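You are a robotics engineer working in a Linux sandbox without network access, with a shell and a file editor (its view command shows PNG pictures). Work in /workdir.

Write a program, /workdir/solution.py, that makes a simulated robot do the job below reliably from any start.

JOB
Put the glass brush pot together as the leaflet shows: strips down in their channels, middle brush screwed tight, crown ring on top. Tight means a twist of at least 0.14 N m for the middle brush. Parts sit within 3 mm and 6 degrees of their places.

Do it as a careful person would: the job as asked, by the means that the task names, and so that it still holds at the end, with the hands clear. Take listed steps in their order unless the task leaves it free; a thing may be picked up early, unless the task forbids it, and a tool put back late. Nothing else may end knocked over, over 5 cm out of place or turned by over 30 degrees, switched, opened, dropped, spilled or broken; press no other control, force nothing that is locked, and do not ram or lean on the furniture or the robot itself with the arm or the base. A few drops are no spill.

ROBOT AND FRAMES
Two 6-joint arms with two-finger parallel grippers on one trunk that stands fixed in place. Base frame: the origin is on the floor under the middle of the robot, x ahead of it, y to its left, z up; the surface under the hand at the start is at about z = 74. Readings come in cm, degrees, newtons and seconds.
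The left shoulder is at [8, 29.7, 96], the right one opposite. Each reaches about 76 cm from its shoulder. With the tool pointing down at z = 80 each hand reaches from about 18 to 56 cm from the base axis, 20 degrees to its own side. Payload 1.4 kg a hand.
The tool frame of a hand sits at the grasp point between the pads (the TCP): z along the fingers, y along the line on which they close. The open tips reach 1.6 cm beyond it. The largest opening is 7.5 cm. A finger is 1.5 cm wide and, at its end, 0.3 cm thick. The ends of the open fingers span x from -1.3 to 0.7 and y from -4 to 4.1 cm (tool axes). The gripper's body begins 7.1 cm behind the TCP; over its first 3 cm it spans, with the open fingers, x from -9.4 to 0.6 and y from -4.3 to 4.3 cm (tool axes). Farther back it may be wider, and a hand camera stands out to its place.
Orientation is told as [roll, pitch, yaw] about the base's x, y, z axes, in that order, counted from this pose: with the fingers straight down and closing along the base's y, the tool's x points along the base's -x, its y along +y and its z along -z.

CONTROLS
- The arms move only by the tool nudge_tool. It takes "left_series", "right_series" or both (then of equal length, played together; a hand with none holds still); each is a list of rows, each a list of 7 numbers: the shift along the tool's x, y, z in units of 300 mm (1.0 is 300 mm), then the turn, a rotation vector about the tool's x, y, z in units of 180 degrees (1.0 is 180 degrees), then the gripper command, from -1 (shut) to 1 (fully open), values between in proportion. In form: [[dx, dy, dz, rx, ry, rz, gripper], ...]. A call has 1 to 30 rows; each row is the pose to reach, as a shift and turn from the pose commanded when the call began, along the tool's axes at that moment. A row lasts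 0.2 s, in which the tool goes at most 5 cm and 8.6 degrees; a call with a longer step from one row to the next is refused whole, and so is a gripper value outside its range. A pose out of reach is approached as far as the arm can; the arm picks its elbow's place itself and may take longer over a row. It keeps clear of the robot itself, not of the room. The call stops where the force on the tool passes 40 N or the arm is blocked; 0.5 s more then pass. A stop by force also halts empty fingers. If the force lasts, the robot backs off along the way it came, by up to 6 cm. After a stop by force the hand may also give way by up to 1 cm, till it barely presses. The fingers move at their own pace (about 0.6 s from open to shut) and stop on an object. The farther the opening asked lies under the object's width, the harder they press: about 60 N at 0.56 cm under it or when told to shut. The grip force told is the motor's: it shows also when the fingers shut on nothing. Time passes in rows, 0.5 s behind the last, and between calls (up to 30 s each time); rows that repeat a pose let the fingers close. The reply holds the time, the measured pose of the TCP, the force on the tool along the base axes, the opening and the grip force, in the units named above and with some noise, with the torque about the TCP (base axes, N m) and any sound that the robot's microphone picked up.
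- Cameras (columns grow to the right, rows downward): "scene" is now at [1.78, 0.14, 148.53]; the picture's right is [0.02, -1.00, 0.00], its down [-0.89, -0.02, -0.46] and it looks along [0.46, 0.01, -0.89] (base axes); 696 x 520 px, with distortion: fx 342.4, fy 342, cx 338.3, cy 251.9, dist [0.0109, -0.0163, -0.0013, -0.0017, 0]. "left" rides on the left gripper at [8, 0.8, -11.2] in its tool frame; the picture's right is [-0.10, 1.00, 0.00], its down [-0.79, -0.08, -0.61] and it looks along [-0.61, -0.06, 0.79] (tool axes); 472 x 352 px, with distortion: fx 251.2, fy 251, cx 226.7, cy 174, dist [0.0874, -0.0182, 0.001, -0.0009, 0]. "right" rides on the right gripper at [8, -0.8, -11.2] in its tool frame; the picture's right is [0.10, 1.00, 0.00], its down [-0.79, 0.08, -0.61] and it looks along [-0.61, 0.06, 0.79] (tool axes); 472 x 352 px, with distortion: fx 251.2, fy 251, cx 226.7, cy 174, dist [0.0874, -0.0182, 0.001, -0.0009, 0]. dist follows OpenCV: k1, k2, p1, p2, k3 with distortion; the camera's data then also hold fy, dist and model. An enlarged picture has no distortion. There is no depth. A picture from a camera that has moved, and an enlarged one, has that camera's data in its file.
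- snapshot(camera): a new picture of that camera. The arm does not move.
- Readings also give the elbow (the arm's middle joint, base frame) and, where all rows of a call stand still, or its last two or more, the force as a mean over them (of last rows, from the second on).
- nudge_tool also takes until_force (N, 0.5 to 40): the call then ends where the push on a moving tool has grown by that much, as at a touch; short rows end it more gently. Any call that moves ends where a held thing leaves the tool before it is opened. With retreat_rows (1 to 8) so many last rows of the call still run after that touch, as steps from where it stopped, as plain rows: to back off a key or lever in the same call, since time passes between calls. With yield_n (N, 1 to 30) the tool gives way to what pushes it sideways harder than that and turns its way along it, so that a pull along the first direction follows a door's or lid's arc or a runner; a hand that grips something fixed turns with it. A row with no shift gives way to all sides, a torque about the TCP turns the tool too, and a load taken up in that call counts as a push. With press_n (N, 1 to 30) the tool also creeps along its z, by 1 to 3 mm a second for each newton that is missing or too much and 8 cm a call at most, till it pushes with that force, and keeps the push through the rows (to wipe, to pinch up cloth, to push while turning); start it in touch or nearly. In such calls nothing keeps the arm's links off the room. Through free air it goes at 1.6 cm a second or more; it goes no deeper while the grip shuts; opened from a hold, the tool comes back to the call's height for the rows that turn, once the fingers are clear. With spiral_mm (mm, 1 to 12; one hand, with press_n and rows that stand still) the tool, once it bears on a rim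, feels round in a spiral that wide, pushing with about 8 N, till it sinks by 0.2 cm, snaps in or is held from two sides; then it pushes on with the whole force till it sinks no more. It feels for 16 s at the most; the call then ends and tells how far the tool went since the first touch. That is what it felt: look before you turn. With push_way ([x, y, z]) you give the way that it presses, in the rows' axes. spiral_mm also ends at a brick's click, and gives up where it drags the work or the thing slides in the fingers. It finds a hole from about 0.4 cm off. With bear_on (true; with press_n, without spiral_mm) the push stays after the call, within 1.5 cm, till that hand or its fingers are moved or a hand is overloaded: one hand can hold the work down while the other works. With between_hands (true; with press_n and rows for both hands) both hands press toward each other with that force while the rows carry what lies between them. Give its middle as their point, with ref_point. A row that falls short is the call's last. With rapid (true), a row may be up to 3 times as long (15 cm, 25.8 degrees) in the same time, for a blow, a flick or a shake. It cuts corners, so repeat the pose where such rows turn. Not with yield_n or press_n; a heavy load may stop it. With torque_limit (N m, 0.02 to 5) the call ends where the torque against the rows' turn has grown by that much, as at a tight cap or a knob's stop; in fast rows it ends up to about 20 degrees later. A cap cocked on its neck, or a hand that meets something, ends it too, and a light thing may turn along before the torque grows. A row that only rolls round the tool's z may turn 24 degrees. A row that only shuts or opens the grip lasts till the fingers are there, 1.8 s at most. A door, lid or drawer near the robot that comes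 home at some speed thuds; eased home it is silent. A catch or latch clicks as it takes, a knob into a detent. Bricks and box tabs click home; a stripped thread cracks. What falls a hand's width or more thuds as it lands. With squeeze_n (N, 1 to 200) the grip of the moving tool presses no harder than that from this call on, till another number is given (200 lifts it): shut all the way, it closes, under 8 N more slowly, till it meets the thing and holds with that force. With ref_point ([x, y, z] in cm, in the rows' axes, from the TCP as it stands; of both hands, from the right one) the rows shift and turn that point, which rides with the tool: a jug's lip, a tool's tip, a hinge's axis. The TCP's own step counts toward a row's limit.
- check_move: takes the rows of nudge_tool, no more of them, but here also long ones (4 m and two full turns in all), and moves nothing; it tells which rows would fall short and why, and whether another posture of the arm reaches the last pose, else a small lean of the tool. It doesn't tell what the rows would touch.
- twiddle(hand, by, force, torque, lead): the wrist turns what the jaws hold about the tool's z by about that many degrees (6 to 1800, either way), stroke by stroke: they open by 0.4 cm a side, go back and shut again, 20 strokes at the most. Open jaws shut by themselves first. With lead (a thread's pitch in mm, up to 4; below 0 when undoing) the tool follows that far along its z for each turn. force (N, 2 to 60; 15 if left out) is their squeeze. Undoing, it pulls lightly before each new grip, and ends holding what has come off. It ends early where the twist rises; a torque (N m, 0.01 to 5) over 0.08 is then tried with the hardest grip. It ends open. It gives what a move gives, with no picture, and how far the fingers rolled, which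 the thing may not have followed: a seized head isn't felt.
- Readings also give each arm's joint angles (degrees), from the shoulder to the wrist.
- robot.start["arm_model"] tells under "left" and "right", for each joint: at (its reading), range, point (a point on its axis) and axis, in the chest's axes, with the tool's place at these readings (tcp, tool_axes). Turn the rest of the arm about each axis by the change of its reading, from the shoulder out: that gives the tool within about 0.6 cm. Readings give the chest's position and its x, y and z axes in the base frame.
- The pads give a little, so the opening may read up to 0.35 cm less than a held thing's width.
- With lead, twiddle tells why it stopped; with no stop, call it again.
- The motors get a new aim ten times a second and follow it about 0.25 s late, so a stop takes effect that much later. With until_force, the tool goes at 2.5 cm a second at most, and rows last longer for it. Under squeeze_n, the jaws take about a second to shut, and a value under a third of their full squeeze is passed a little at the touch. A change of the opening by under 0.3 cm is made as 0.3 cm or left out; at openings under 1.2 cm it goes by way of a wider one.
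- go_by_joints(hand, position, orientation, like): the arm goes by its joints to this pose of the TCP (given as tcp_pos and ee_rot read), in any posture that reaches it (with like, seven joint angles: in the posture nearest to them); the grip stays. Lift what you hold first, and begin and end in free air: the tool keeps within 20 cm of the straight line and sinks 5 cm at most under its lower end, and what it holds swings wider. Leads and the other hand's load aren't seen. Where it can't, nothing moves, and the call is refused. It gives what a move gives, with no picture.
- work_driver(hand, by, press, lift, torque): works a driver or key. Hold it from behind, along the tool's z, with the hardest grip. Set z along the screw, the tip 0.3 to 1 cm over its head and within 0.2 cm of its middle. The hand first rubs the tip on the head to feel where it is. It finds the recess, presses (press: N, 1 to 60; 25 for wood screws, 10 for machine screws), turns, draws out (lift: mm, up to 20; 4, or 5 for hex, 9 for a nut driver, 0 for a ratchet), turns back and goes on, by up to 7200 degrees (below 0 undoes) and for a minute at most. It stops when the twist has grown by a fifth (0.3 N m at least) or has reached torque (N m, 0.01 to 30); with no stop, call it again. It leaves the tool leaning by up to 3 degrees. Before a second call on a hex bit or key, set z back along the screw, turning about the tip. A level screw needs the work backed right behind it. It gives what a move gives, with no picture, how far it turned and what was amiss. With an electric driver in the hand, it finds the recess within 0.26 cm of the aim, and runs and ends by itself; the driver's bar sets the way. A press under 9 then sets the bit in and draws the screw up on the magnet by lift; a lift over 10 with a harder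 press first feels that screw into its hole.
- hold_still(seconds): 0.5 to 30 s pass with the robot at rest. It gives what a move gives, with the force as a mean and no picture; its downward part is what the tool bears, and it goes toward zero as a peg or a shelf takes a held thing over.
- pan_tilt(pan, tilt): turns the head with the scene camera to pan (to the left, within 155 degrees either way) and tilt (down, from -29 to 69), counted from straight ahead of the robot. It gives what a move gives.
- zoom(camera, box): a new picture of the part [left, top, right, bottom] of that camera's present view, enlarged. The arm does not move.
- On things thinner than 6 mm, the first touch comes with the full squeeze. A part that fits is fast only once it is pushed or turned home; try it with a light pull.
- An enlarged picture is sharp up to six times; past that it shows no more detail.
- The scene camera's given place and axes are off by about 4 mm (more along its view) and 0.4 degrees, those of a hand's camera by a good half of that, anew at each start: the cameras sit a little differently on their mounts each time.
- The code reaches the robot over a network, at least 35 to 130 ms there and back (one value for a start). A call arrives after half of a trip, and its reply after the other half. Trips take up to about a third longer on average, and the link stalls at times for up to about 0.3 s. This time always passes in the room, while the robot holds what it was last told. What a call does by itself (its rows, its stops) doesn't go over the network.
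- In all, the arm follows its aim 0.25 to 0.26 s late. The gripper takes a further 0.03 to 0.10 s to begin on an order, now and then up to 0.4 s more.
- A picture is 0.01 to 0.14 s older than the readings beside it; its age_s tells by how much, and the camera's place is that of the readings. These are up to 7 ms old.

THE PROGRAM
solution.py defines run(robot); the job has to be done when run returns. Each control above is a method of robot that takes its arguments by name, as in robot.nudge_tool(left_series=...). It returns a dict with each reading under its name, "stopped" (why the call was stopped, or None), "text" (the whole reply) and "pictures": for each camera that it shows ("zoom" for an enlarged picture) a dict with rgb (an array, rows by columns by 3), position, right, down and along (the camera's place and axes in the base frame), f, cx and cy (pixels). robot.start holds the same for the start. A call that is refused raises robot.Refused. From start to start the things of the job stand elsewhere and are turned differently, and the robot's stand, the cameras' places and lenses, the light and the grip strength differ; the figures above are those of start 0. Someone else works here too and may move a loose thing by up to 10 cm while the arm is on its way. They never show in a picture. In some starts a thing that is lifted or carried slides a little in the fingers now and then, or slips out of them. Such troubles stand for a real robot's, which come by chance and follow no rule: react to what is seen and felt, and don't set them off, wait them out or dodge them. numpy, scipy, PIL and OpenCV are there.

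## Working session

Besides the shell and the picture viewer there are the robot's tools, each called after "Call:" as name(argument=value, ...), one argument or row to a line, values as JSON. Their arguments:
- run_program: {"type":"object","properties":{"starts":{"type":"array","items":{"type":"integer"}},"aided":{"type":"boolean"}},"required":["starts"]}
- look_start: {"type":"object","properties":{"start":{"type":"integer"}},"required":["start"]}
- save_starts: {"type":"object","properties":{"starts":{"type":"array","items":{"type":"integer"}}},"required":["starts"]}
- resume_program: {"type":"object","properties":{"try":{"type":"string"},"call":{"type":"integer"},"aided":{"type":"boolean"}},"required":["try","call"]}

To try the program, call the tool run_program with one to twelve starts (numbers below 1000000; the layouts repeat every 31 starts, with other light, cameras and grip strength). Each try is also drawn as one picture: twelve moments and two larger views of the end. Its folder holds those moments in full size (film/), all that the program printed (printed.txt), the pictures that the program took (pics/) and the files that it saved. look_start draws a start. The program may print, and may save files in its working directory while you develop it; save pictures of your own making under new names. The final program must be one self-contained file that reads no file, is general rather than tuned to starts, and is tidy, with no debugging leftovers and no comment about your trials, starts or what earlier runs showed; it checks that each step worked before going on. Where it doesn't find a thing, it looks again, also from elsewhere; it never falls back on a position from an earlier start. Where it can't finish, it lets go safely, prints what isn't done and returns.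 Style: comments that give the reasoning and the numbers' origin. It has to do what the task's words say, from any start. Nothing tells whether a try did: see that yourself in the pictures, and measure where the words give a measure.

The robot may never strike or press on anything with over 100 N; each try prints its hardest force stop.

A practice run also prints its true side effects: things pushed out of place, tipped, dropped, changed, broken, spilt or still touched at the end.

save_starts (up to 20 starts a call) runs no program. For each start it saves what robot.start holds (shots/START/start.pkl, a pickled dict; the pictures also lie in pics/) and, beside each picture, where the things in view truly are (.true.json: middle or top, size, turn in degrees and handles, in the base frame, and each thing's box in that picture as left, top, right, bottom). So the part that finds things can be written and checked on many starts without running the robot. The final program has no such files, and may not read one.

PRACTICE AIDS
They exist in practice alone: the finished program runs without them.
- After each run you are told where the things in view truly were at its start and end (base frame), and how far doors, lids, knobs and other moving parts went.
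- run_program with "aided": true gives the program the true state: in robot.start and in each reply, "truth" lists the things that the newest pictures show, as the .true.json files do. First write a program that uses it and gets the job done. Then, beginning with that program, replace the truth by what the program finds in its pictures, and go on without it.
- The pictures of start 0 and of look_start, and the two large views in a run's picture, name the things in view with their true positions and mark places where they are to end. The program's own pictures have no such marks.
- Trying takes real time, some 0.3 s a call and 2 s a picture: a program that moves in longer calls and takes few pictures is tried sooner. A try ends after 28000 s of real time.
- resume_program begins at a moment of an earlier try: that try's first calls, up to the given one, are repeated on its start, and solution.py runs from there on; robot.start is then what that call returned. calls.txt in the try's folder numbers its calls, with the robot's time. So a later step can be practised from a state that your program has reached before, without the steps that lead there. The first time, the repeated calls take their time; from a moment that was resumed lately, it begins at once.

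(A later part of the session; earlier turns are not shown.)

```bash
cd /workdir; cat src/d_parts.py
```

```text
# ---------------------------------------------------------------- the things, measured on enlarged pictures

ALL_ROUND = spin(Z, np.arange(0, 360, 10))


def flat_outline(eye, points, normals):
    """Outline of a level face, from its edge points and the directions out of the face."""
    outward = unit(np.cross(np.cross(normals, UP), points - eye))
    return points, outward * np.sign((outward * normals).sum(1))[:, None]


def circle(radius, z, angles):
    """Edge points of a level circle; a radius below zero makes it a hole's edge."""
    around = spin(Z, angles)[:, :3, 0]
    return around * abs(radius) + z * UP, around * np.sign(radius)


class Pot:
    """Origin in the middle of the rim, x toward one of the six channels."""
    RIM = 87.0
    SLOT = 6.75    # radius of a channel's slot, which is 0.5 deep and 2.5 wide
    FLOOR = -11.2
    POST = 3.3     # top of the post
    grain = 0.09
    blocks = [tube(6.2, 7.8, -13, 0), tube(-8.8, 8.8, -13, FLOOR), tube(-0.6, 0.6, FLOOR, POST)]

    def __init__(self):
        edges = [circle(7.8, 0, np.arange(0, 60, 3.0)), circle(-7.4, 0, np.linspace(15, 45, 10))]
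        # Half a channel's top face, as (from, to, outward, points): the slot's back and side,
        # the lip's two faces and end, and the channel's outer side.
        for start, end, normal, count in [
                ((7.0, 0.15), (7.0, 1.05), (-1, 0), 4), ((6.68, 1.25), (6.9, 1.25), (0, -1), 2),
                ((6.2, 0.98), (6.2, 1.42), (-1, 0), 3), ((6.5, 0.95), (6.5, 1.12), (1, 0), 2),
                ((6.37, 0.8), (6.37, 0.8), (0, -1), 1), ((6.35, 1.56), (7.05, 1.56), (0, 1), 4)]:
            points = np.c_[np.linspace(start, end, count), np.zeros(count)]
            normals = np.tile((*normal, 0), (count, 1))
            edges += [(points * (1, side, 1), normals * (1, side, 1)) for side in (1, -1)]
        six = spin(Z, np.arange(0, 360, 60))
        self.edges = [placed(six, np.vstack(column)).reshape(-1, 3) for column in zip(*edges)]
        self.rim = circle(7.8, 0, np.arange(0, 360, 30))[0]
        self.corners = tube(0, 7.8, self.FLOOR, 0).corners()

    def outline(self, eye):
        return [(lit_teal, *flat_outline(eye, *self.edges))]


class Grips:
    """Ways to hold a part: the tool's poses in the part's frame, the widths held, and what speaks against each.

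    A pinch is (frame, width, cost): the fingers close along the frame's y, and lean about it.
    """

    def __init__(self, part, pinches, leans):
        # The fingertips, whose middle is at x = -0.1, pass the pinched spot by 0.7 or, where that is too deep, 0.35.
        poses, widths, costs = map(np.array, zip(*[
            (spot @ spin(Y, lean) @ TOOL_DOWN @ spin(Z, flip) @ shift(0.1, 0, past - FINGERTIP), width, cost + more)
            for spot, width, cost in pinches for lean in leans for flip in (0, 180) for past, more in ((0.7, 0), (0.35, 1))]))
        free = room(part.blocks, placed_balls(poses, hand_balls(widths + 0.3)), floor=-np.inf) > 0
        self.poses, self.widths, self.costs = poses[free], widths[free], costs[free]

    @cached_property
    def partners(self):
        """Which two grips two hands can have at once, roughly: every fifth ball stands for the hand."""
        hands = placed_balls(self.poses, hand_balls(self.widths + 2.4)[:, ::5]).astype(np.float32)
        return np.array([ball_gap(hand, hands) > 2.2 for hand in hands])


def rolled_pinches(blocks, z, rolls, cost):
    """Pinches across the blocks at that z, with the hand rolled against their faces.

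    One pad then meets an edge, and the other finger's tip a face. The deeper and narrower, the surer.
    """
    section = np.vstack([np.stack(np.meshgrid(*np.linspace(block.low, block.high, 21).T[:2], [z]), -1).reshape(-1, 3)
                         for block in blocks])
    for roll in rolls:
        x, y, _ = placed(spin(Z, -roll), section).T
        edge = max(x[y.argmin()], x[y.argmax()])
        for depth in (0.3, 0.9):
            met = y[x > edge - depth - 0.7]
            yield spin(Z, roll) @ shift(edge - depth, (met.min() + met.max()) / 2, z), np.ptp(met), cost + np.ptp(met) - 2 * depth


class Part:
    """A thing that is searched for and may be gripped.

    blocks are its shape as an obstacle, balls its shape as a load, skins its colours, rests the
    attitudes that it may be found in, and strides how far a search steps (cm, rad; its own axes).
    seats are its places in the pot's frame; it meets the pot at entry cm above them, and may be
    let go from drop cm above them. A likeness under faint (square cm) is no sign of it, a clear
    view bears out the share clear of its outline, and watched_from is the range of elevations
    from which it is best seen going in.
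    """
    count = 1
    floor = TABLE + 0.2  # between the bare table and a tray's floor
    headings = (0, 360)
    grain = 0.09             # how closely its outline follows the model's
    twins = ()               # other poses, in its own frame, in which it looks much the same
    turns = np.eye(4)[None]  # turns about its z that make no difference

    def __init__(self):
        self.corners = np.vstack([block.corners() for block in self.blocks])
        self.corners = self.corners[ConvexHull(self.corners).vertices]
        self.middle = (self.corners.min(0) + self.corners.max(0)) / 2

    def apart(self, pose, other):
        """By how many cm two poses of the part differ, at the corner where it is most."""
        corners = self.corners * ((0, 0, 1) if len(self.turns) > 1 else 1)
        return length(placed(pose, corners) - placed(other, corners)).max()


class Strip(Part):
    """Origin at the blade's tip, z toward the head, x along the bristles."""
    name, count = "strip", 6
    BLADE = Block((-0.2, -1.2, 0), (0.2, 1.2, 11.4))
    HEAD = Block((-0.52, -1.17, 11.38), (0.74, 1.17, 13.0))
    BRISTLES = Block((0.25, -0.95, 1.7), (2.9, 0.95, 10.1))
    blocks = [BLADE, HEAD, BRISTLES]
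    balls = np.vstack([beads((0, y, 0.5), (0, y, 10.5), 0.5, 9) for y in (-0.7, 0.7)] + [
        beads((0.15, -0.5, 12.2), (0.15, 0.5, 12.2), 0.85, 2), beads((1.8, 0, 2.7), (1.8, 0, 9.1), 1.2, 5)])
    # On either edge, on its bristles or its back, propped up half way between, or upright.
    rests = np.concatenate([spin(Y, 90) @ spin(Z, [0, 0, 0, 90, 90, 90, 270, 270, 270, 180, 45, 135, 225, 315]),
                            spin(Y, 20) @ spin(Z, [0, 90, 180, 270])])
    strides = np.array([0.3, 0.3, 1.2, 0.07, 0.07, 0.3])
    twins = [shift(z=13.0) @ spin(X, 180), spin(Z, 90), spin(Z, -90)]
    seats = spin(Z, np.arange(0, 360, 60)) @ shift(Pot.SLOT, 0, Pot.FLOOR) @ spin(Z, 180)
    entry, drop, capture, astray = -Pot.FLOOR, 6.0, (0.08, 0.18), (0.42, 1.3)
    leeway, proud = spread((0.05, 0.05, 1.5), 0.3), 0.25
    faint, clear, watched_from = 3.0, 0.9, (25, 50)

    def __init__(self):
        super().__init__()
        tip = Block((-0.09, -0.85, 0), (0.09, 0.85, 0.01)).corners()[::2]
        self.solids = [Solid(np.vstack([tip, Block((-0.2, -1.2, 0.8), (0.2, 1.2, 11.4)).corners()])),
                       Solid(self.HEAD.corners())]
        self.tufts = Solid(np.vstack([Block((0.21, -0.75, 1.7), (0.3, 0.75, 10.1)).corners()[[0, 1, 4, 5]],
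                                      Block((2.8, -1.15, 1.5), (2.9, 1.15, 10.2)).corners()]))
        self.skins = [Skin(redness, [self.BLADE, self.HEAD], 0.95, screen=self.BRISTLES),
                      Skin(bristliness, [self.BRISTLES], 1.4, worth=0.5, screen=self.BLADE)]
        # By the head, either way; else by the blade's edges, or by its back and the bristles' ends.
        pinches = [(shift(0.11, 0, 12.25) @ spin(Z, 90), 1.3, 0.0), (shift(0.11, 0, 12.25), 2.4, 0.0)]
        for z in (9.0, 6.0, 3.0):
            pinches += [(shift(z=z), 2.4, 1.0), (shift(1.35, 0, z) @ spin(Z, 90), 3.1, 2.0)]
        self.grips = Grips(self, pinches, np.arange(-180, 180, 15))
        # Far out, a hand has to slant outward, and so can't close squarely on a strip that lies across its way.
        rolls = [roll for roll in range(0, 360, 15) if roll % 90]
        pinches = [*rolled_pinches([self.HEAD], 12.25, rolls, 0.0),
                   *rolled_pinches([self.BLADE], 0.6, [roll for roll in rolls if 45 <= roll % 180 <= 135], 1.0)]
        for z in (8.5, 3.5):
            pinches += rolled_pinches([self.BLADE, self.BRISTLES], z, rolls, 0.0)
        self.rough_grips = Grips(self, pinches, (60, 75, 90, 105, 120))

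    def outline(self, eye):
        return [(redness, *joint_outline(eye, self.solids, [self.tufts]))]


class Brush(Part):
    """Origin at the mouth of its bore, z toward the knob."""
    name, turns = "middle brush", ALL_ROUND
    KNOB, STEM, BRISTLES = tube(-1.52, 1.52, 12.4, 15.4), tube(-1.15, 1.15, 0, 12.4), tube(-2.52, 2.52, 0.7, 11.3)
    blocks = [KNOB, STEM, BRISTLES]
    balls = np.vstack([beads((0, 0, 2.5), (0, 0, 9.7), 2.6, 4), [(0, 0, 1.0, 1.1), (0, 0, 13.9, 1.7)]])
    rests = spin(Y, [90, 90, 0])
    strides = np.array([0.5, 0.5, 0.7, 0.12, 0.12, 0.0])
    THREAD = 0.4  # it comes to rest this far above its seat, and is screwed the rest of the way
    seats = ALL_ROUND @ shift(z=Pot.FLOOR)
    entry, drop, capture, astray = Pot.POST - Pot.FLOOR, 4.0, (0.15, 0.15), (1.1, 1.1)
    leeway, proud = spread((0.05, 0.05, 1.0), 0.2), 2 * THREAD
    faint, clear, grain, watched_from = 12.0, 0.6, 0.25, (5, 30)

    def __init__(self):
        super().__init__()
        self.knob, self.stem, self.bristles = (Solid(block.corners()) for block in self.blocks)
        self.skins = [Skin(yellowness, [self.KNOB], 1.0, worth=3.0), Skin(blackness, [self.BRISTLES], 1.6)]
        self.grips = Grips(self, [(shift(z=14.0), 3.0, 0.0)], np.arange(0, 120, 15))

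    def outline(self, eye):
        return [(yellowness, *joint_outline(eye, [self.knob], [self.bristles, self.stem])),
                (bushiness, *joint_outline(eye, [self.stem, self.bristles], [self.knob]))]


class Ring(Part):
    """Origin in the middle of its top face."""
    name, turns = "crown ring", ALL_ROUND
    blocks = [tube(5.4, 8.3, -3.1, 0)]
    balls = np.c_[circle(6.85, -1.55, np.arange(0, 360, 15))[0], np.full(24, 1.6)]
    rests = np.eye(4)[None]
    floor = TABLE + 0.4
    strides = np.array([1.5, 1.5, 0.0, 0.0, 0.0, 0.0])
    seats = ALL_ROUND @ shift(z=2.25)  # on the strips' heads
    entry, drop, capture, astray = 2.6, 0.0, (0.15, 0.15), (0.6, 0.6)
    leeway, proud = spread((0.3, 0.3, 0.6), (3, 3, 1)), 0.5
    faint, clear, watched_from = 25.0, 0.55, (25, 50)

    def __init__(self):
        super().__init__()
        # Both edges of the top face are chamfered by 0.4.
        self.edges = [np.vstack(column) for column in
                      zip(*(circle(radius, -0.4, np.arange(0, 360, 3.0)) for radius in (8.3, -5.4)))]
        self.skins = [Skin(whiteness, [tube(5.6, 8.1, -0.01, 0)], 1.2),
                      Skin(whiteness, [tube(3.5, 5.0, -0.31, -0.3), tube(8.7, 9.5, -0.31, -0.3)], 1.5, worth=-0.7)]
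        self.grips = Grips(self, [(shift(6.85, 0, -0.9) @ spin(Z, 90), 2.9, 0.0)], np.arange(-50, 51, 10))

    def outline(self, eye):
        return [(brightness, *flat_outline(eye, *self.edges))]


class Tray(Part):
    """Origin on the table under its middle; y is its longer way, on which the fittings stand."""
    rests = np.eye(4)[None]
    strides = np.array([2.0, 2.0, 0.0, 0.0, 0.0, 0.15])

    def __init__(self, fittings):
        floor = Block((-12, -14, 0), (12, 14, 0.4))
        rims = [Block((-12, y - 0.3, 0), (12, y + 0.3, 0.9)) for y in (-13.7, 13.7)]
        rims += [Block((x - 0.3, -14, 0), (x + 0.3, 14, 0.9)) for x in (-11.7, 11.7)]
        self.blocks = [floor] + rims + fittings
        self.fittings = fittings
        super().__init__()
        self.rim = Solid(Block((-12, -14, 0.2), (12, 14, 0.7)).corners(), 0.6)
        self.skins = [Skin(brownness, [Block((-12, -14, 0.5), (12, 14, 0.51))], 2.0),
                      Skin(bristliness, fittings, 1.2, worth=3.0)]

    def outline(self, eye):
        return [(brownness, *self.rim.outline(eye))]


class Leaflet(Part):
    """A white board that leans back; origin in the middle of its foot, y away from the reader."""
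    LEAN = spin(X, -27.5)
    blocks = [Block((-21, 0, 0), (21, 0.5, 29.7)).at(LEAN)]
    rests = np.eye(4)[None]
    headings = (-130, -50)
    strides = np.array([3.0, 3.0, 0.0, 0.0, 0.0, 0.1])

    def __init__(self):
        super().__init__()
        beside = [Block((-21, 0, -3), (21, 0.01, -0.5)), Block((-24, 0, 0), (-21.5, 0.01, 15)),
                  Block((21.5, 0, 0), (24, 0.01, 15))]
        self.skins = [Skin(whiteness, self.blocks, 2.0),
                      Skin(whiteness, [block.at(self.LEAN) for block in beside], 2.0, worth=-1.0)]


POT, STRIP, BRUSH, RING, LEAFLET = Pot(), Strip(), Brush(), Ring(), Leaflet()
STRIP_TRAY = Tray([Block((x - 1.6, y - 0.6, 0.4), (x + 1.6, y + 0.6, 4.4)) for x in (-6.9, 0, 6.9) for y in (-3.7, 7.8)])
RING_TRAY = Tray([Block((-6.5, -9.9, 0.4), (-5.5, -8.9, 5.4))])
```

```bash
cd /workdir; cat src/e_rig.py
```

```text
# ---------------------------------------------------------------- what stands where

PLATE = Block((-20, -41, 60), (16.5, 41, 89.3))  # the robot's own, on which its arms stand
MAST = tube(-5, 5, 89, 160)


class Thing:
    """A part at a place."""

    def __init__(self, part, pose, doubt=0.0):
        self.part, self.pose = part, pose
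        self.doubt = doubt   # 0 to 1: how poorly the pictures bore the pose out

    @property
    def blocks(self):
        return [block.at(self.pose) for block in self.part.blocks]

    @property
    def corners(self):
        return placed(self.pose, self.part.corners)


class Bench:
    """All that is known of the table."""

    def __init__(self):
        self.pot = None
        self.furniture = []  # trays and leaflet
        self.cloth = []      # blocks
        self.loose = []
        self.seated = []

    def blocks(self, without=None, loose=True):
        things = ([self.pot] if self.pot else []) + self.furniture + self.seated + self.loose * loose
        return [PLATE, MAST] + self.cloth + [b for thing in things if thing is not without for b in thing.blocks]

    def in_pot(self, thing):
        return length((placed(thing.pose, [thing.part.middle])[0] - self.pot.pose[:3, 3])[:2]) < 7.8

    def covered(self, picture, without=None):
        """The pixels in which nothing new is to be looked for."""
        bodies = [PLATE.corners(), self.pot.corners]
        for thing in self.furniture:
            bodies += [block.at(thing.pose).corners() for block in getattr(thing.part, "fittings", thing.part.blocks)]
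        for thing in self.loose + self.seated:
            if thing is not without:
                bodies += [block.corners() for block in thing.blocks]
        return shadow(picture, bodies, 1) | picture.hidden()


# ---------------------------------------------------------------- moving and looking

class Rig:
    """The robot: its cameras, and the moves of its arms."""

    def __init__(self, robot, bench):
        self.robot, self.bench = robot, bench
        self.left, self.right = self.arms = Arm("left", robot.start), Arm("right", robot.start)
        self.lenses = robot.start["pictures"]
        self.balances = {name: white_balance(lens["rgb"]) for name, lens in self.lenses.items()}
        self.head = camera_pose(self.lenses["scene"])
        self.random = np.random.default_rng(0)

    def other(self, arm):
        return self.right if arm is self.left else self.left

    def bodies(self, arms):
        return np.vstack([arm.balls(arm.joints, load=arm.load) for arm in arms])

    def picture(self, arm, points, margin):
        """An enlarged picture of the points, by the arm's camera or (arm is None) the head's."""
        name, pose = (arm.name, arm.camera(arm.joints, arm.play)) if arm else ("scene", self.head)
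        lens = self.lenses[name]
        size = np.array(np.shape(lens["rgb"])[1::-1])
        local = placed(inverse(pose), points)
        depth = np.maximum(local[:, 2:], 3)
        flat = np.clip(np.vstack([local[:, :2] - margin, local[:, :2] + margin]) / np.vstack([depth, depth]), -1.1, 1.1)
        square = (flat ** 2).sum(1, keepdims=True)
        pixels = flat * (1 + lens["dist"][0] * square + lens["dist"][1] * square ** 2) * lens["f"]
        pixels = np.clip(pixels + (lens["cx"], lens["cy"]), 0, size)
        half = size * np.clip((np.ptp(pixels, axis=0) / size).max(), 1 / 6, 1) / 2
        middle = np.clip((pixels.min(0) + pixels.max(0)) / 2, half, size - half)
        box = [int(value) for value in np.r_[middle - half, middle + half]]
        data = self.robot.zoom(camera=name, box=box)["pictures"]["zoom"]
        picture = Picture(data, pose, self.balances[name], np.vstack([a.balls(a.joints) for a in self.arms]))
        if arm:
            picture.joints, picture.play = arm.joints, arm.play
        return picture

    def send(self, arm, path, **options):
        """Follow a path of joint angles in one call, and tell why it stopped early, if it did."""
        if np.isnan(path).any():
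            raise Setback("the way is out of reach")
        twists = to_twist(inverse(arm.as_read(arm.aim)) @ arm.as_read(np.asarray(path)))
        grip = 2 * arm.opening / OPEN - 1
        rows = [[*(twist[:3] / 30), *(twist[3:] / np.pi), grip] for twist in twists]
        try:
            reply = self.robot.nudge_tool(**{arm.name + "_series": np.round(rows, 6).tolist()}, **options)
        except self.robot.Refused as why:
            raise Setback(f"a move was refused ({why})") from why
        for each in self.arms:
            each.read(reply)
        # After a stop the robot takes back its command to where the hand is.
        arm.aim = arm.joints.copy() if reply["stopped"] else np.array(path[-1])
        for each in self.arms:
            # Nothing that is held here is thinner than a strip's blade, 0.4.
            if each.part and each.gap < 0.2:
                part, each.part = each.part, None
                raise Setback(f"the {part.name} slipped out of the {each.name} hand")
        return reply["stopped"]

    def glide(self, arm, way, pace, **options):
        """Go along a way (joints for shares from 0 to 1), at most pace cm and twice as many degrees a row."""
        poses = arm.as_read(way(np.linspace(0, 1, 21)))
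        cm, degrees = distance(poses[:-1], poses[1:])
        if np.isnan(cm).any():
            raise Setback("the way is out of reach")
        if pace > 4:
            options["rapid"] = True
        # The first and the last two rows are shorter, so that the soft arm doesn't swing.
        steps = np.r_[1 / 3, 2 / 3, np.ones(max(int(20 * max(cm.max(), degrees.max() / 2) / pace) - 1, 0)), 2 / 3, 1 / 3]
        path = way(np.cumsum(steps) / steps.sum())
        # A call takes 30 rows, and a rotation vector tells no more than half a turn.
        for piece in np.array_split(path, max(len(path) // 30, int(degrees.sum() / 170)) + 1):
            stopped = self.send(arm, piece, **options)
            if stopped:
                return stopped
        return None

    def line(self, arm, tool, pace=2.0, **options):
        """Straight to a true pose of the tool, keeping up the lead that the command has over the joints."""
        start, lead = arm.links(arm.joints)[3], arm.aim - arm.joints
        return self.glide(arm, lambda shares: arm.solve(between(start, tool, shares)) + lead, pace, **options)

    def reach(self, arm, tool, tolerance, pace=2.0):
        """Go straight there, and then lead the soft joints on till the readings have arrived.

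        The tolerance (cm) holds along the axes, and at the origin, of the held part or else of the tool.
        """
        stopped = self.line(arm, tool, pace)
        spot = arm.grasp if arm.part else np.eye(4)
        for _ in range(6):
            miss = to_twist(inverse(tool @ spot) @ arm.tool @ spot)
            if stopped or length(miss[:3]) > 2.0:
                raise Setback(f"the {arm.name} arm is held back")
            if (abs(miss[:3]) < tolerance).all() and np.degrees(length(miss[3:])) < 1.0:
                break
            stopped = self.steer(arm, tool)

    def steer(self, arm, tool):
        """Move the command on by most of what the readings lack: joints that stick and slip overshoot all of it."""
        return self.send(arm, [arm.aim + 0.7 * (arm.solve(tool, arm.play) - arm.joints)])

    def grip(self, arm, opening, **options):
        arm.opening = float(np.clip(opening, 0, OPEN))
        self.send(arm, [arm.aim], **options)

    def clearance(self, arm, joints, blocks):
        """For each posture, the least gap to the blocks, to the arm's own links and to the other arm."""
        balls = arm.balls(joints, max(arm.gap, arm.opening), arm.load)
        gaps = np.minimum(room(blocks, balls), own_gap(balls))
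        return np.minimum(gaps, ball_gap(balls, self.bodies([self.other(arm)])))

    def travel(self, arm, goal, margin=2.5, blocks=None):
        """Go to a posture round all obstacles, in legs that are straight in the joints."""
        blocks = self.bench.blocks() if blocks is None else blocks
        for stop in self.route(arm, goal, margin, blocks):
            start = arm.aim.copy()
            stopped = self.glide(arm, lambda shares: start + np.outer(shares, stop - start), 4 if arm.part else 8)
            if stopped:
                raise Setback(f"the {arm.name} arm was stopped on its way ({stopped})")
            # Where the robot bends a row round itself, its command parts from the aim without a word.
            # In free air the joints come to rest about the command, so they draw the aim back to it.
            arm.aim += 0.5 * (arm.joints - arm.aim)

    def route(self, arm, goal, margin, blocks):
        """The shortest way over a net of postures, whose legs are tested only when they are needed."""
        ends = np.array([arm.joints, goal])
        if abs(ends[0] - ends[1]).max() < 0.5:
            return []

        def gaps(joints):
            return self.clearance(arm, joints, blocks)

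        # An end may lie nearer to things than the margin; the gap asked for then grows from there.
        end_gaps, end_tools = gaps(ends) - 0.15, arm.as_read(ends)

        def is_clear(joints):
            cm, degrees = distance(end_tools[:, None], arm.as_read(joints))
            return gaps(joints) >= np.minimum((end_gaps[:, None] + 0.12 * cm + 0.02 * degrees).min(0), margin)

        def leg_is_clear(a, b):
            return is_clear(np.linspace(a, b, int(abs(a - b) @ REACH_PER_DEGREE / 2.5) + 3)).all()

        if leg_is_clear(*ends):
            return [goal]
        for count in (40, 150):
            steps = self.random.normal(0, 4, (count, 1, 3)) + self.random.uniform(0, 16, (count, 1, 1)) * UP
            near = joints_for(inverse(arm.foot) @ shift(*np.moveaxis(steps, -1, 0)) @ end_tools).reshape(-1, 6)
            mixed = ends[0] + self.random.random((2 * count, 6)) * (ends[1] - ends[0])
            nodes = np.vstack([near, mixed + self.random.normal((0, -15, -10, 0, 0, 0), 22, mixed.shape)])
            nodes = nodes[joint_room(nodes) > 3]
            nodes = np.vstack([ends, nodes[is_clear(nodes)]])
            costs = length((nodes[:, None] - nodes) * REACH_PER_DEGREE) + 6
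            costs[0, 1] = costs[1, 0] = np.inf
            passed = set()
            for _ in range(2 * count):
                before, way = dijkstra(costs, indices=1, return_predecessors=True)[1], [0]
                while way[-1] not in (1, -9999):
                    way.append(before[way[-1]])
                if way[-1] != 1:
                    break
                for a, b in zip(way, way[1:]):
                    if (a, b) not in passed and not leg_is_clear(nodes[a], nodes[b]):
                        costs[a, b] = costs[b, a] = np.inf
                        break
                    passed.add((a, b))
                else:
                    return nodes[way[1:]]
        raise Setback(f"no free way for the {arm.name} arm")

    def park(self, margin=2.5, blocks=None):
        # The hand that is farther out on its own side goes first, and leaves room for the other.
        for arm in sorted(self.arms, key=lambda arm: -arm.side * arm.tool[Y, 3]):
            self.travel(arm, arm.parked, margin, blocks)

    def viewpoints(self, arm, points, cm, elevation):
        """Random postures from which the arm's camera sees most of the points past its own fingers.

        Gives the postures, the camera's places and the share of the points seen.
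        """
        def draw(low, high):
            return self.random.uniform(low, high, 5000)

        cameras = (shift(*points.mean(0)) @ spin(Z, draw(0, 360)) @ spin(Y, 90 + draw(*elevation)) @ shift(z=-draw(*cm))
                   @ spin(Z, draw(0, 360)) @ spin(X, draw(-22, 0)) @ spin(Y, draw(-20, 20)))
        joints = arm.solve(cameras @ inverse(arm.mount))
        reached = joint_room(joints) > 5
        joints, cameras = joints[reached], cameras[reached]
        local = placed(inverse(cameras), points)
        # The picture reaches 41 degrees to the sides and 33 up and down.
        seen = (abs(local[..., :2]) < local[..., 2:] * (0.82, 0.62)).all(-1)
        fingers = placed_balls(inverse(arm.mount), hand_balls(arm.gap))
        seen &= ~blocked(np.zeros(3), local.reshape(-1, 3), fingers).reshape(seen.shape)
        shares = seen.mean(1)
        good = shares > 0.75 * shares.max(initial=1e-3)
        return joints[good], cameras[good, :3, 3], shares[good]

    def go_to_best(self, arm, postures, scores, margin, blocks, in_view=None):
        """Go to the best posture that is in the clear and leaves the head its view of some points."""
        postures = postures[np.argsort(-scores)[:250]]
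        postures = postures[self.clearance(arm, postures, blocks) > margin]
        if in_view is not None:
            hiding = [blocked(self.head[:3, 3], in_view, balls + [0, 0, 0, 0.5]).any() for balls in arm.balls(postures)]
            postures = postures[np.argsort(hiding, kind="stable")]
        for posture in postures[:3]:
            try:
                self.route(arm, posture, margin, blocks)
            except Setback:
                continue
            return self.travel(arm, posture, margin, blocks)
        raise Setback(f"the {arm.name} camera finds no place to look from")
```

```bash
cd /workdir; cat src/f_survey.py
```

```text
# ---------------------------------------------------------------- calibrating and finding things

def area(near, far, right, left, top=TABLE + 4):
    return Block((near, right, TABLE), (far, left, top))


# All that the arms can reach of the table, and its two halves, which overlap by a strip's length.
TABLE_AREA, LEFT_AREA, RIGHT_AREA = area(15, 100, -68, 64), area(15, 80, -14, 64), area(15, 76, -68, 2)
# Until all things are known, the arms stay above the tallest of them, the brush on its peg.
UNEXPLORED = area(15, 100, -75, 70, top=TABLE + 14)
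# Spreads of a grasp in the tool's axes: as it comes out of a pick (a part pivots most easily about
# the line on which the fingers close), once it has been measured, and after it has slid.
GRIPPED, MEASURED, SLID = spread(0.4, (2.5, 6, 2.5)), spread(0.08, 0.6), spread((1.0, 0.4, 1.0), (4, 20, 4))


def largest_patch(mask):
    count, labels, stats, _ = cv2.connectedComponentsWithStats(cv2.morphologyEx(np.uint8(mask), cv2.MORPH_OPEN, np.ones((3, 3))))
    if count < 2:
        return np.zeros((0, 2))
    return np.argwhere(labels == 1 + stats[1:, cv2.CC_STAT_AREA].argmax())[:, ::-1]


def turn_onto(direction, target, point):
    """The least turn about a point that takes one direction onto another."""
    turn = Rotation.align_vectors([target], [direction])[0].as_matrix()
    return frame(turn, point - turn @ point)


class Surveyor:
    """Fills the bench with what the cameras find."""

    def __init__(self, rig):
        self.rig, self.bench = rig, rig.bench
        self.overviews = {}          # the head's last picture of each half of the table
        self.correction = np.eye(4)  # takes the watching camera from its reckoned pose to its true one

    def settle_in(self):
        """Find the pot and the furniture, and calibrate the head's camera and both arms on the pot."""
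        rig = self.rig
        rig.park(blocks=[PLATE, MAST, UNEXPLORED])
        for pan, tilt in ((0, 58), (15, 50), (-15, 64)):
            rig.robot.pan_tilt(pan=pan, tilt=tilt)
            rig.head = camera_pose(rig.robot.snapshot(camera="scene")["pictures"]["scene"])
            found = self.find_pot(spread((1, 1, 0.5), (0.6, 0.6, 8)))
            if found:
                break
        else:
            raise Setback("the pot isn't to be seen")
        # The pot stands level at a known height, and that corrects the camera's given pose.
        correction = turn_onto(found.pose[:3, 2], UP, rig.head[:3, 3])
        correction[Z, 3] += Pot.RIM - (correction @ found.pose)[Z, 3]
        rig.head = correction @ rig.head
        self.bench.pot, self.bench.furniture = Thing(POT, correction @ found.pose), []
        self.find_furniture()
        for arm in rig.arms:
            self.calibrate(arm)

    def find_pot(self, covariance, least=0.75):
        """Fit the rim where the largest teal patch is; None unless this share of it is borne out."""
        wide = self.rig.picture(None, TABLE_AREA.corners(), 0)
        patch = largest_patch(wide.map(tealness) > 0.5)
        if len(patch) < 500:
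            return None
        x, y, _ = wide.at_height(patch.mean(0), Pot.RIM + Pot.FLOOR / 2)
        rough = shift(x, y, Pot.RIM)
        close = self.rig.picture(None, placed(rough, POT.rim), 2.0)
        found = max((fit(POT, [close], rough @ spin(Z, turn), covariance, 1.0) for turn in range(0, 60, 12)),
                    key=lambda found: found.share)
        return found if found.share > least else None

    def rim_picture(self, camera, margin):
        picture = self.rig.picture(camera, placed(self.bench.pot.pose, POT.rim), margin)
        picture.blockers = np.vstack([self.rig.bodies(self.rig.arms)] + [
            placed_balls(thing.pose, thing.part.balls) for thing in self.bench.seated + self.bench.loose])
        return picture

    def pot_now(self, share):
        """Where the head sees the pot, if this share of its rim is near its known pose. A hidden rim tells of no change."""
        pot = self.bench.pot.pose
        found = fit(POT, [self.rim_picture(None, 2.0)], pot, spread((0.3, 0.3, 0.01), (0.02, 0.02, 3)), 0.5)
        return pot if found.tried < 150 else found.pose if found.share > share else None

    def follow_pot(self):
        """The pot is loose too: note where it stands now, with all that it holds."""
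        bench, pose = self.bench, self.pot_now(0.55)
        if pose is None:
            found = self.find_pot(spread((1, 1, 0.01), (0.02, 0.02, 8)), 0.45)
            if not found:
                return
            pose = min(found.pose @ spin(Z, np.arange(0, 360, 60)), key=lambda pose: distance(pose, bench.pot.pose)[1])
        # Less than this is the scatter of the fit.
        if np.any(np.array(distance(pose, bench.pot.pose)) > (0.08, 0.7)):
            change = pose @ inverse(bench.pot.pose)
            for thing in [bench.pot] + bench.seated:
                thing.pose = change @ thing.pose

    def find_furniture(self):
        bench = self.bench
        wide = self.rig.picture(None, TABLE_AREA.corners(), 0)
        x, y, _ = bench.pot.pose[:3, 3]
        behind = shadow(wide, [area(x + 10, x + 45, y - 30, y + 30, TABLE + 20).corners()])
        poses = Evidence(LEAFLET, [wide], [bench.covered(wide)]).hunt(behind, TABLE, 1000, 12)
        bench.furniture += [Thing(LEAFLET, pose) for pose in poses[:1]]
        for tray, side in ((STRIP_TRAY, area(22, 75, y + 10, 55)), (RING_TRAY, area(22, 75, -62, y - 10))):
            picture = self.rig.picture(None, side.corners(), 3)
            unknown = bench.covered(picture) | (picture.map(redness) > 0.5)
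            for pose in Evidence(tray, [picture], [unknown]).hunt(shadow(picture, [side.corners()]), TABLE, 1500, 20)[:1]:
                bench.furniture.append(Thing(tray, fit(tray, [picture], pose, spread((1, 1, 0.02), (0.05, 0.05, 3)), 0.8).pose))
        cloth = largest_patch((wide.map(blueness) > 0.5) & shadow(wide, [TABLE_AREA.corners()]))
        if len(cloth) > 500:
            # A heap: low at its hem, and about 9 cm high from 5 cm farther in.
            low, high = np.percentile(wide.at_height(cloth, TABLE + 1.5)[:, :2], (1.5, 98.5), axis=0)
            bench.cloth = [area(low[X] + inset, high[X] - inset, low[Y] + inset, high[Y] - inset, TABLE + height)
                           for inset, height in ((1, 2), (3, 5), (6, 9))]

    def calibrate(self, arm):
        """Look at the pot from five postures, each unlike the earlier ones."""
        rig, pot = self.rig, self.bench.pot
        blocks = self.bench.blocks() + [UNEXPLORED]
        visited = []
        while len(arm.sightings) < 5:
            if len(visited) == 10:
                raise Setback(f"the {arm.name} camera doesn't make out the pot")
            postures, _, shares = rig.viewpoints(arm, placed(pot.pose, POT.rim), (24, 40), (38, 80))
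            # The first looks are the most uncertain: they keep farther off and take in more.
            early = len(arm.sightings) < 2
            scores = 100 * shares - length(postures - arm.joints) / 3
            if visited:
                scores += length((postures[:, None] - np.array(visited)) * (1, 1, 1, 1, 1, 0.6)).min(1)
            rig.go_to_best(arm, postures, scores, 5.0 if early else 3.5, blocks)
            visited.append(arm.joints)
            self.sight_pot(arm, rig.picture(arm, pot.corners, 5.0) if early else self.rim_picture(arm, 2.5))
        rig.travel(arm, arm.parked, blocks=blocks)

    def sight_pot(self, arm, picture):
        """Fit the pot in a hand camera's picture. That calibrates the arm, and tells the camera's true pose."""
        pot, known = self.bench.pot.pose, len(arm.sightings)
        expected = pot
        if known < 2:
            patch = largest_patch(picture.map(tealness) > 0.5)
            outline = np.argwhere(shadow(picture, [self.bench.pot.corners]))[:, ::-1]
            if len(patch) < 500 or len(outline) < 500:
                return None
            expected = turn_onto(*unit(picture.rays([outline.mean(0), patch.mean(0)])), picture.eye) @ pot
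        cm, degrees = (1.0, 3.0) if known < 3 else (0.5, 1.5) if known < 5 else (0.25, 0.7)
        found = search(POT, [picture], expected, spread(cm, degrees), 1.2 * cm, 25, 0.8)
        if found.share < 0.65 or found.count < 100:
            return None
        arm.calibrate(picture, pot, found.pose, found.covariance)
        return pot @ inverse(found.pose) @ picture.pose

    def known(self, part):
        return [thing for thing in self.bench.loose if thing.part is part]

    def update(self, part, count):
        """See to it that the bench knows where this many loose parts of the kind lie, or as many as are seen."""
        for side in (LEFT_AREA, RIGHT_AREA)[::1 if part is STRIP else -1]:
            for _ in range(2):
                self.rig.park()
                wide = self.rig.picture(None, side.corners(), 0)
                self.forget(wide, side)
                anything = self.gather(part, count, None, wide, side)
                if len(self.known(part)) >= count:
                    return
                if not anything:
                    break
        if not self.known(part):
            self.scout(part)

    def forget(self, wide, side):
        """Drop the things at which the picture has changed by more than a square cm."""
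        before, self.overviews[side] = self.overviews.get(side), wide
        if before is None:
            return
        plain = ~(wide.hidden() | before.hidden())
        for thing in list(self.bench.loose):
            colour = thing.part.skins[0].colour
            changed = (abs(wide.map(colour) - before.map(colour)) > 0.6) & plain
            inside = shadow(wide, [block.corners() for block in thing.blocks])
            if (changed & inside).sum() > max(1, 0.02 * thing.part.skins[0].area) * wide.scale(thing.pose[:3, 3]) ** 2:
                self.bench.loose.remove(thing)

    def scout(self, part):
        """The plate, the pot and the cloth hide some of the table from the head: go over it with the hands' cameras."""
        rig = self.rig
        x, y, _ = self.bench.pot.pose[:3, 3]
        spots = [(26, 28), (x + 12, y + 8), (26, 0), (62, 36), (40, 52), (x + 10, y - 16), (26, -28), (50, -46)]
        for x, y in sorted(spots, key=lambda spot: (spot[1] < -5) == (part is STRIP)):
            arm, patch = rig.left if y > -5 else rig.right, area(x - 14, x + 14, y - 16, y + 16)
            rig.travel(rig.other(arm), rig.other(arm).parked)
            postures, eyes, shares = rig.viewpoints(arm, patch.corners(), (32, 48), (40, 90))
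            rig.go_to_best(arm, postures, 40 * shares - length(eyes[:, :2] - (x, y)), 2.0, self.bench.blocks() + [UNEXPLORED])
            self.gather(part, 1, arm, rig.picture(arm, patch.corners(), 6), TABLE_AREA)
            if self.known(part):
                return

    def gather(self, part, count, camera, wide, side):
        """Examine all that looks like the part in a wide picture; tell whether there was anything."""
        where, covered = shadow(wide, [side.corners()]), self.bench.covered(wide)
        suspects = []
        while len(self.known(part)) + len(suspects) < count:
            evidence = Evidence(part, [wide], [covered])
            poses = evidence.hunt(where, part.floor)
            if not poses or evidence.likeness(poses[0][None])[0] < part.faint:
                break
            rough = Thing(part, poses[0])
            covered = covered | shadow(wide, [block.corners() for block in rough.blocks], 1)
            suspects.append((rough, self.rig.picture(camera, rough.corners, 3.0)))
        for rough, first in suspects:
            self.examine(rough, first)
        return bool(suspects)

    def examine(self, rough, first):
        """One picture leaves depth and slant open, and a strip's ends look alike: look from other sides too."""
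        rig, bench, part = self.rig, self.bench, rough.part
        middle = placed(rough.pose, [part.middle])[0]
        arm = rig.left if middle[Y] > -3 else rig.right
        points = placed(rough.pose, np.vstack([part.balls[::3, :3], part.corners[::4]]))
        pictures, best = [first], None
        for _ in range(2):
            postures, eyes, shares = rig.viewpoints(arm, points, (28, 42), (35, 85))
            earlier = unit(np.array([picture.eye for picture in pictures]) - middle)
            apart = np.degrees(np.arccos(np.minimum(unit(eyes - middle) @ earlier.T, 1))).min(1)
            sights = np.linspace(middle, eyes, 12, axis=1)[:, 1:]
            open_view = room(bench.blocks(), np.concatenate([sights, np.zeros_like(sights[..., :1])], -1))
            scores = (60 * shares - abs(apart - 45) / 2 + 6 * np.minimum(open_view, 1.5) - length(eyes - middle) / 2
                      - abs(postures - arm.joints) @ REACH_PER_DEGREE / 15)
            rig.go_to_best(arm, postures, scores, 2.0, bench.blocks() + [UNEXPLORED])
            pictures.append(rig.picture(arm, rough.corners, 4.0))
            found = self.locate(rough, pictures)
            if found and (best is None or found.share > best.share):
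                best = found
            if best and best.share > 0.8 * part.clear:
                break
        if best:
            # The hand's camera knows best where things lie for that hand; nothing lies below the table.
            pose = best.seen[1]
            pose = shift(z=max(TABLE - placed(pose, part.corners)[:, Z].min(), 0)) @ pose
            bench.loose.append(Thing(part, pose, doubt=ramp(best.share / part.clear, 0.8, 0.3)))

    def locate(self, rough, pictures):
        part = rough.part
        evidence = Evidence(part, pictures, [self.bench.covered(picture) for picture in pictures])
        poses = evidence.hunt(shadow(pictures[0], [rough.corners]), part.floor)
        found = evidence.judge(poses, spread(0.5, (5, 5, 15)), 0.3) if poses else None
        return found if found and found.likeness > part.faint and found.share > 0.3 * part.clear else None

    def recognise(self, part, pictures, expected, covariance, without=None, slack=0.01):
        """Find a part again near where it is expected."""
        others = [block.corners() for thing in self.bench.loose + self.bench.seated
                  if thing.part is part and thing is not without for block in thing.blocks]
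        evidence = Evidence(part, pictures, [picture.hidden() | shadow(picture, others) for picture in pictures])
        poses = [expected] + evidence.around(expected, covariance)[:3]
        return evidence.judge(poses, covariance, slack, expected)

    def watch(self, arm, seat, unlike=None):
        """Take the other hand's camera to where it sees, from the side, how the arm's part meets the pot."""
        rig, part, watcher = self.rig, arm.part, self.rig.other(arm)
        entry = seat[:3, 3] + part.entry * UP
        body = part.balls[np.linspace(0, len(part.balls) - 1, 8).astype(int), :3]
        marks = np.vstack([placed(arm.tool @ arm.grasp, body), placed(self.bench.pot.pose, POT.rim[::2]), [entry] * 3])
        postures, eyes, shares = rig.viewpoints(watcher, marks, (22, 38), part.watched_from)
        holder, sights = arm.balls(arm.joints), unit(eyes - entry)
        scores = np.array([-40 * blocked(eye, marks, holder).mean() for eye in eyes]) + 60 * shares
        scores -= length(eyes - entry) / 3
        if unlike is not None:
            scores += 40 * np.minimum(length(np.cross(sights, unit(unlike - entry))), 0.85)
        elif part is STRIP:
            # Across the head's line of sight, and above all along the blade, where the slot is narrow.
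            # Rather from the bristles' side: at a grazing angle the blade's back shines and loses its colour.
            inward = sights @ seat[:3, X]
            scores += 10 * length(np.cross(sights, unit(rig.head[:3, 3] - entry))) - 25 * (inward - 0.15) ** 2
            scores -= 6 * (abs(inward + 0.17) < 0.2)
        for thing in self.bench.seated:
            scores -= 4 * np.maximum(2.5 - length(np.cross(placed(thing.pose, [(0, 0, 12.2)]) - entry, sights)), 0)
        # The holder's arm needs room on its way down too.
        lowered = arm.balls(arm.solve(shift(z=-part.entry / 2) @ arm.tool @ shift(z=-STANDOFF / 2)))
        scores -= 20 * np.maximum(5 - ball_gap(watcher.balls(postures), lowered), 0)
        # Where the pot isn't made out, the calibrated arm still tells the camera's pose to about 0.2 cm.
        # That is enough for all but the strips.
        self.correction = np.eye(4)
        for _ in range(2 if part is STRIP else 1):
            rig.go_to_best(watcher, postures, scores, 2.5, self.bench.blocks())
            picture = self.rim_picture(watcher, 1.5)
            true = self.sight_pot(watcher, picture)
            if true is not None:
                self.correction = true @ inverse(watcher.camera(watcher.joints, watcher.play))
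                return
            scores -= 30 * (length(eyes - picture.eye) < 10)

    def at_pot(self, camera, points):
        """A picture of what stands over the pot, by the watching hand or (camera is None) by the head."""
        picture = self.rig.picture(camera, points[points[:, Z] > Pot.RIM - 6], 2.0)
        picture.lowest = Pot.RIM
        if camera:
            picture.pose = self.correction @ picture.pose
        return picture

    def see_held(self, arm, doubts, earlier=()):
        """Find the arm's part over the pot; what that differs from the readings is put down to the grasp.

        The doubts are the spreads of the grasp to try in turn. Earlier pictures count too if the arm hasn't moved.
        """
        part, expected = arm.part, arm.tool @ arm.grasp
        pictures = [self.at_pot(camera, placed(expected, part.balls[:, :3])) for camera in (self.rig.other(arm), None)]
        for doubt in doubts:
            found = self.recognise(part, pictures + list(earlier), expected, carried(doubt, inverse(arm.grasp)))
            if found.share > 0.55 * part.clear:
                arm.grasp = inverse(arm.tool) @ found.pose
                return found, pictures[0]
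        raise Setback(f"the {part.name} isn't where the hand should hold it")

    def measure_grasp(self, arm, seat):
        """Look from two sides at the part that hovers over a seat: with the head or, where the hand hides it, twice."""
        self.watch(arm, seat)
        grasp = arm.grasp
        found, first = self.see_held(arm, (GRIPPED, SLID))
        # The brush's frayed outline tells too little from above, however much of it is seen.
        if found.counts[1] < 25 or arm.part is BRUSH:
            self.watch(arm, seat, unlike=first.eye)
            arm.grasp = between(grasp, arm.grasp, 0.5)
            self.see_held(arm, (GRIPPED, SLID), [first])

    def find_seated(self, part):
        """Ask the head which seats hold a part; one that sticks out or lies askew counts as loose."""
        rig, bench = self.rig, self.bench
        rig.park()
        self.follow_pot()
        picture = self.at_pot(None, placed(bench.pot.pose, tube(0, 7, 0, 4).corners()))
        bench.seated = [thing for thing in bench.seated if thing.part is not part]
        bench.loose = [thing for thing in bench.loose if not bench.in_pot(thing)]
        free = []
        for index, seat in enumerate(bench.pot.pose @ part.seats[:part.count]):
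            found = search(part, [picture], seat, part.leeway, 0.5, 15, 0.85 * part.clear)
            miss = inverse(seat) @ found.pose
            if found.share < 0.6 * part.clear or found.count < 15:
                free.append(index)
            elif length(miss[:2, 3]) < 0.3 and abs(miss[Z, 3]) < part.proud and miss[Z, Z] > np.cos(np.radians(4)):
                bench.seated.append(Thing(part, found.pose))
            else:
                free.append(index)
                bench.loose.append(Thing(part, found.pose))
        return free
```

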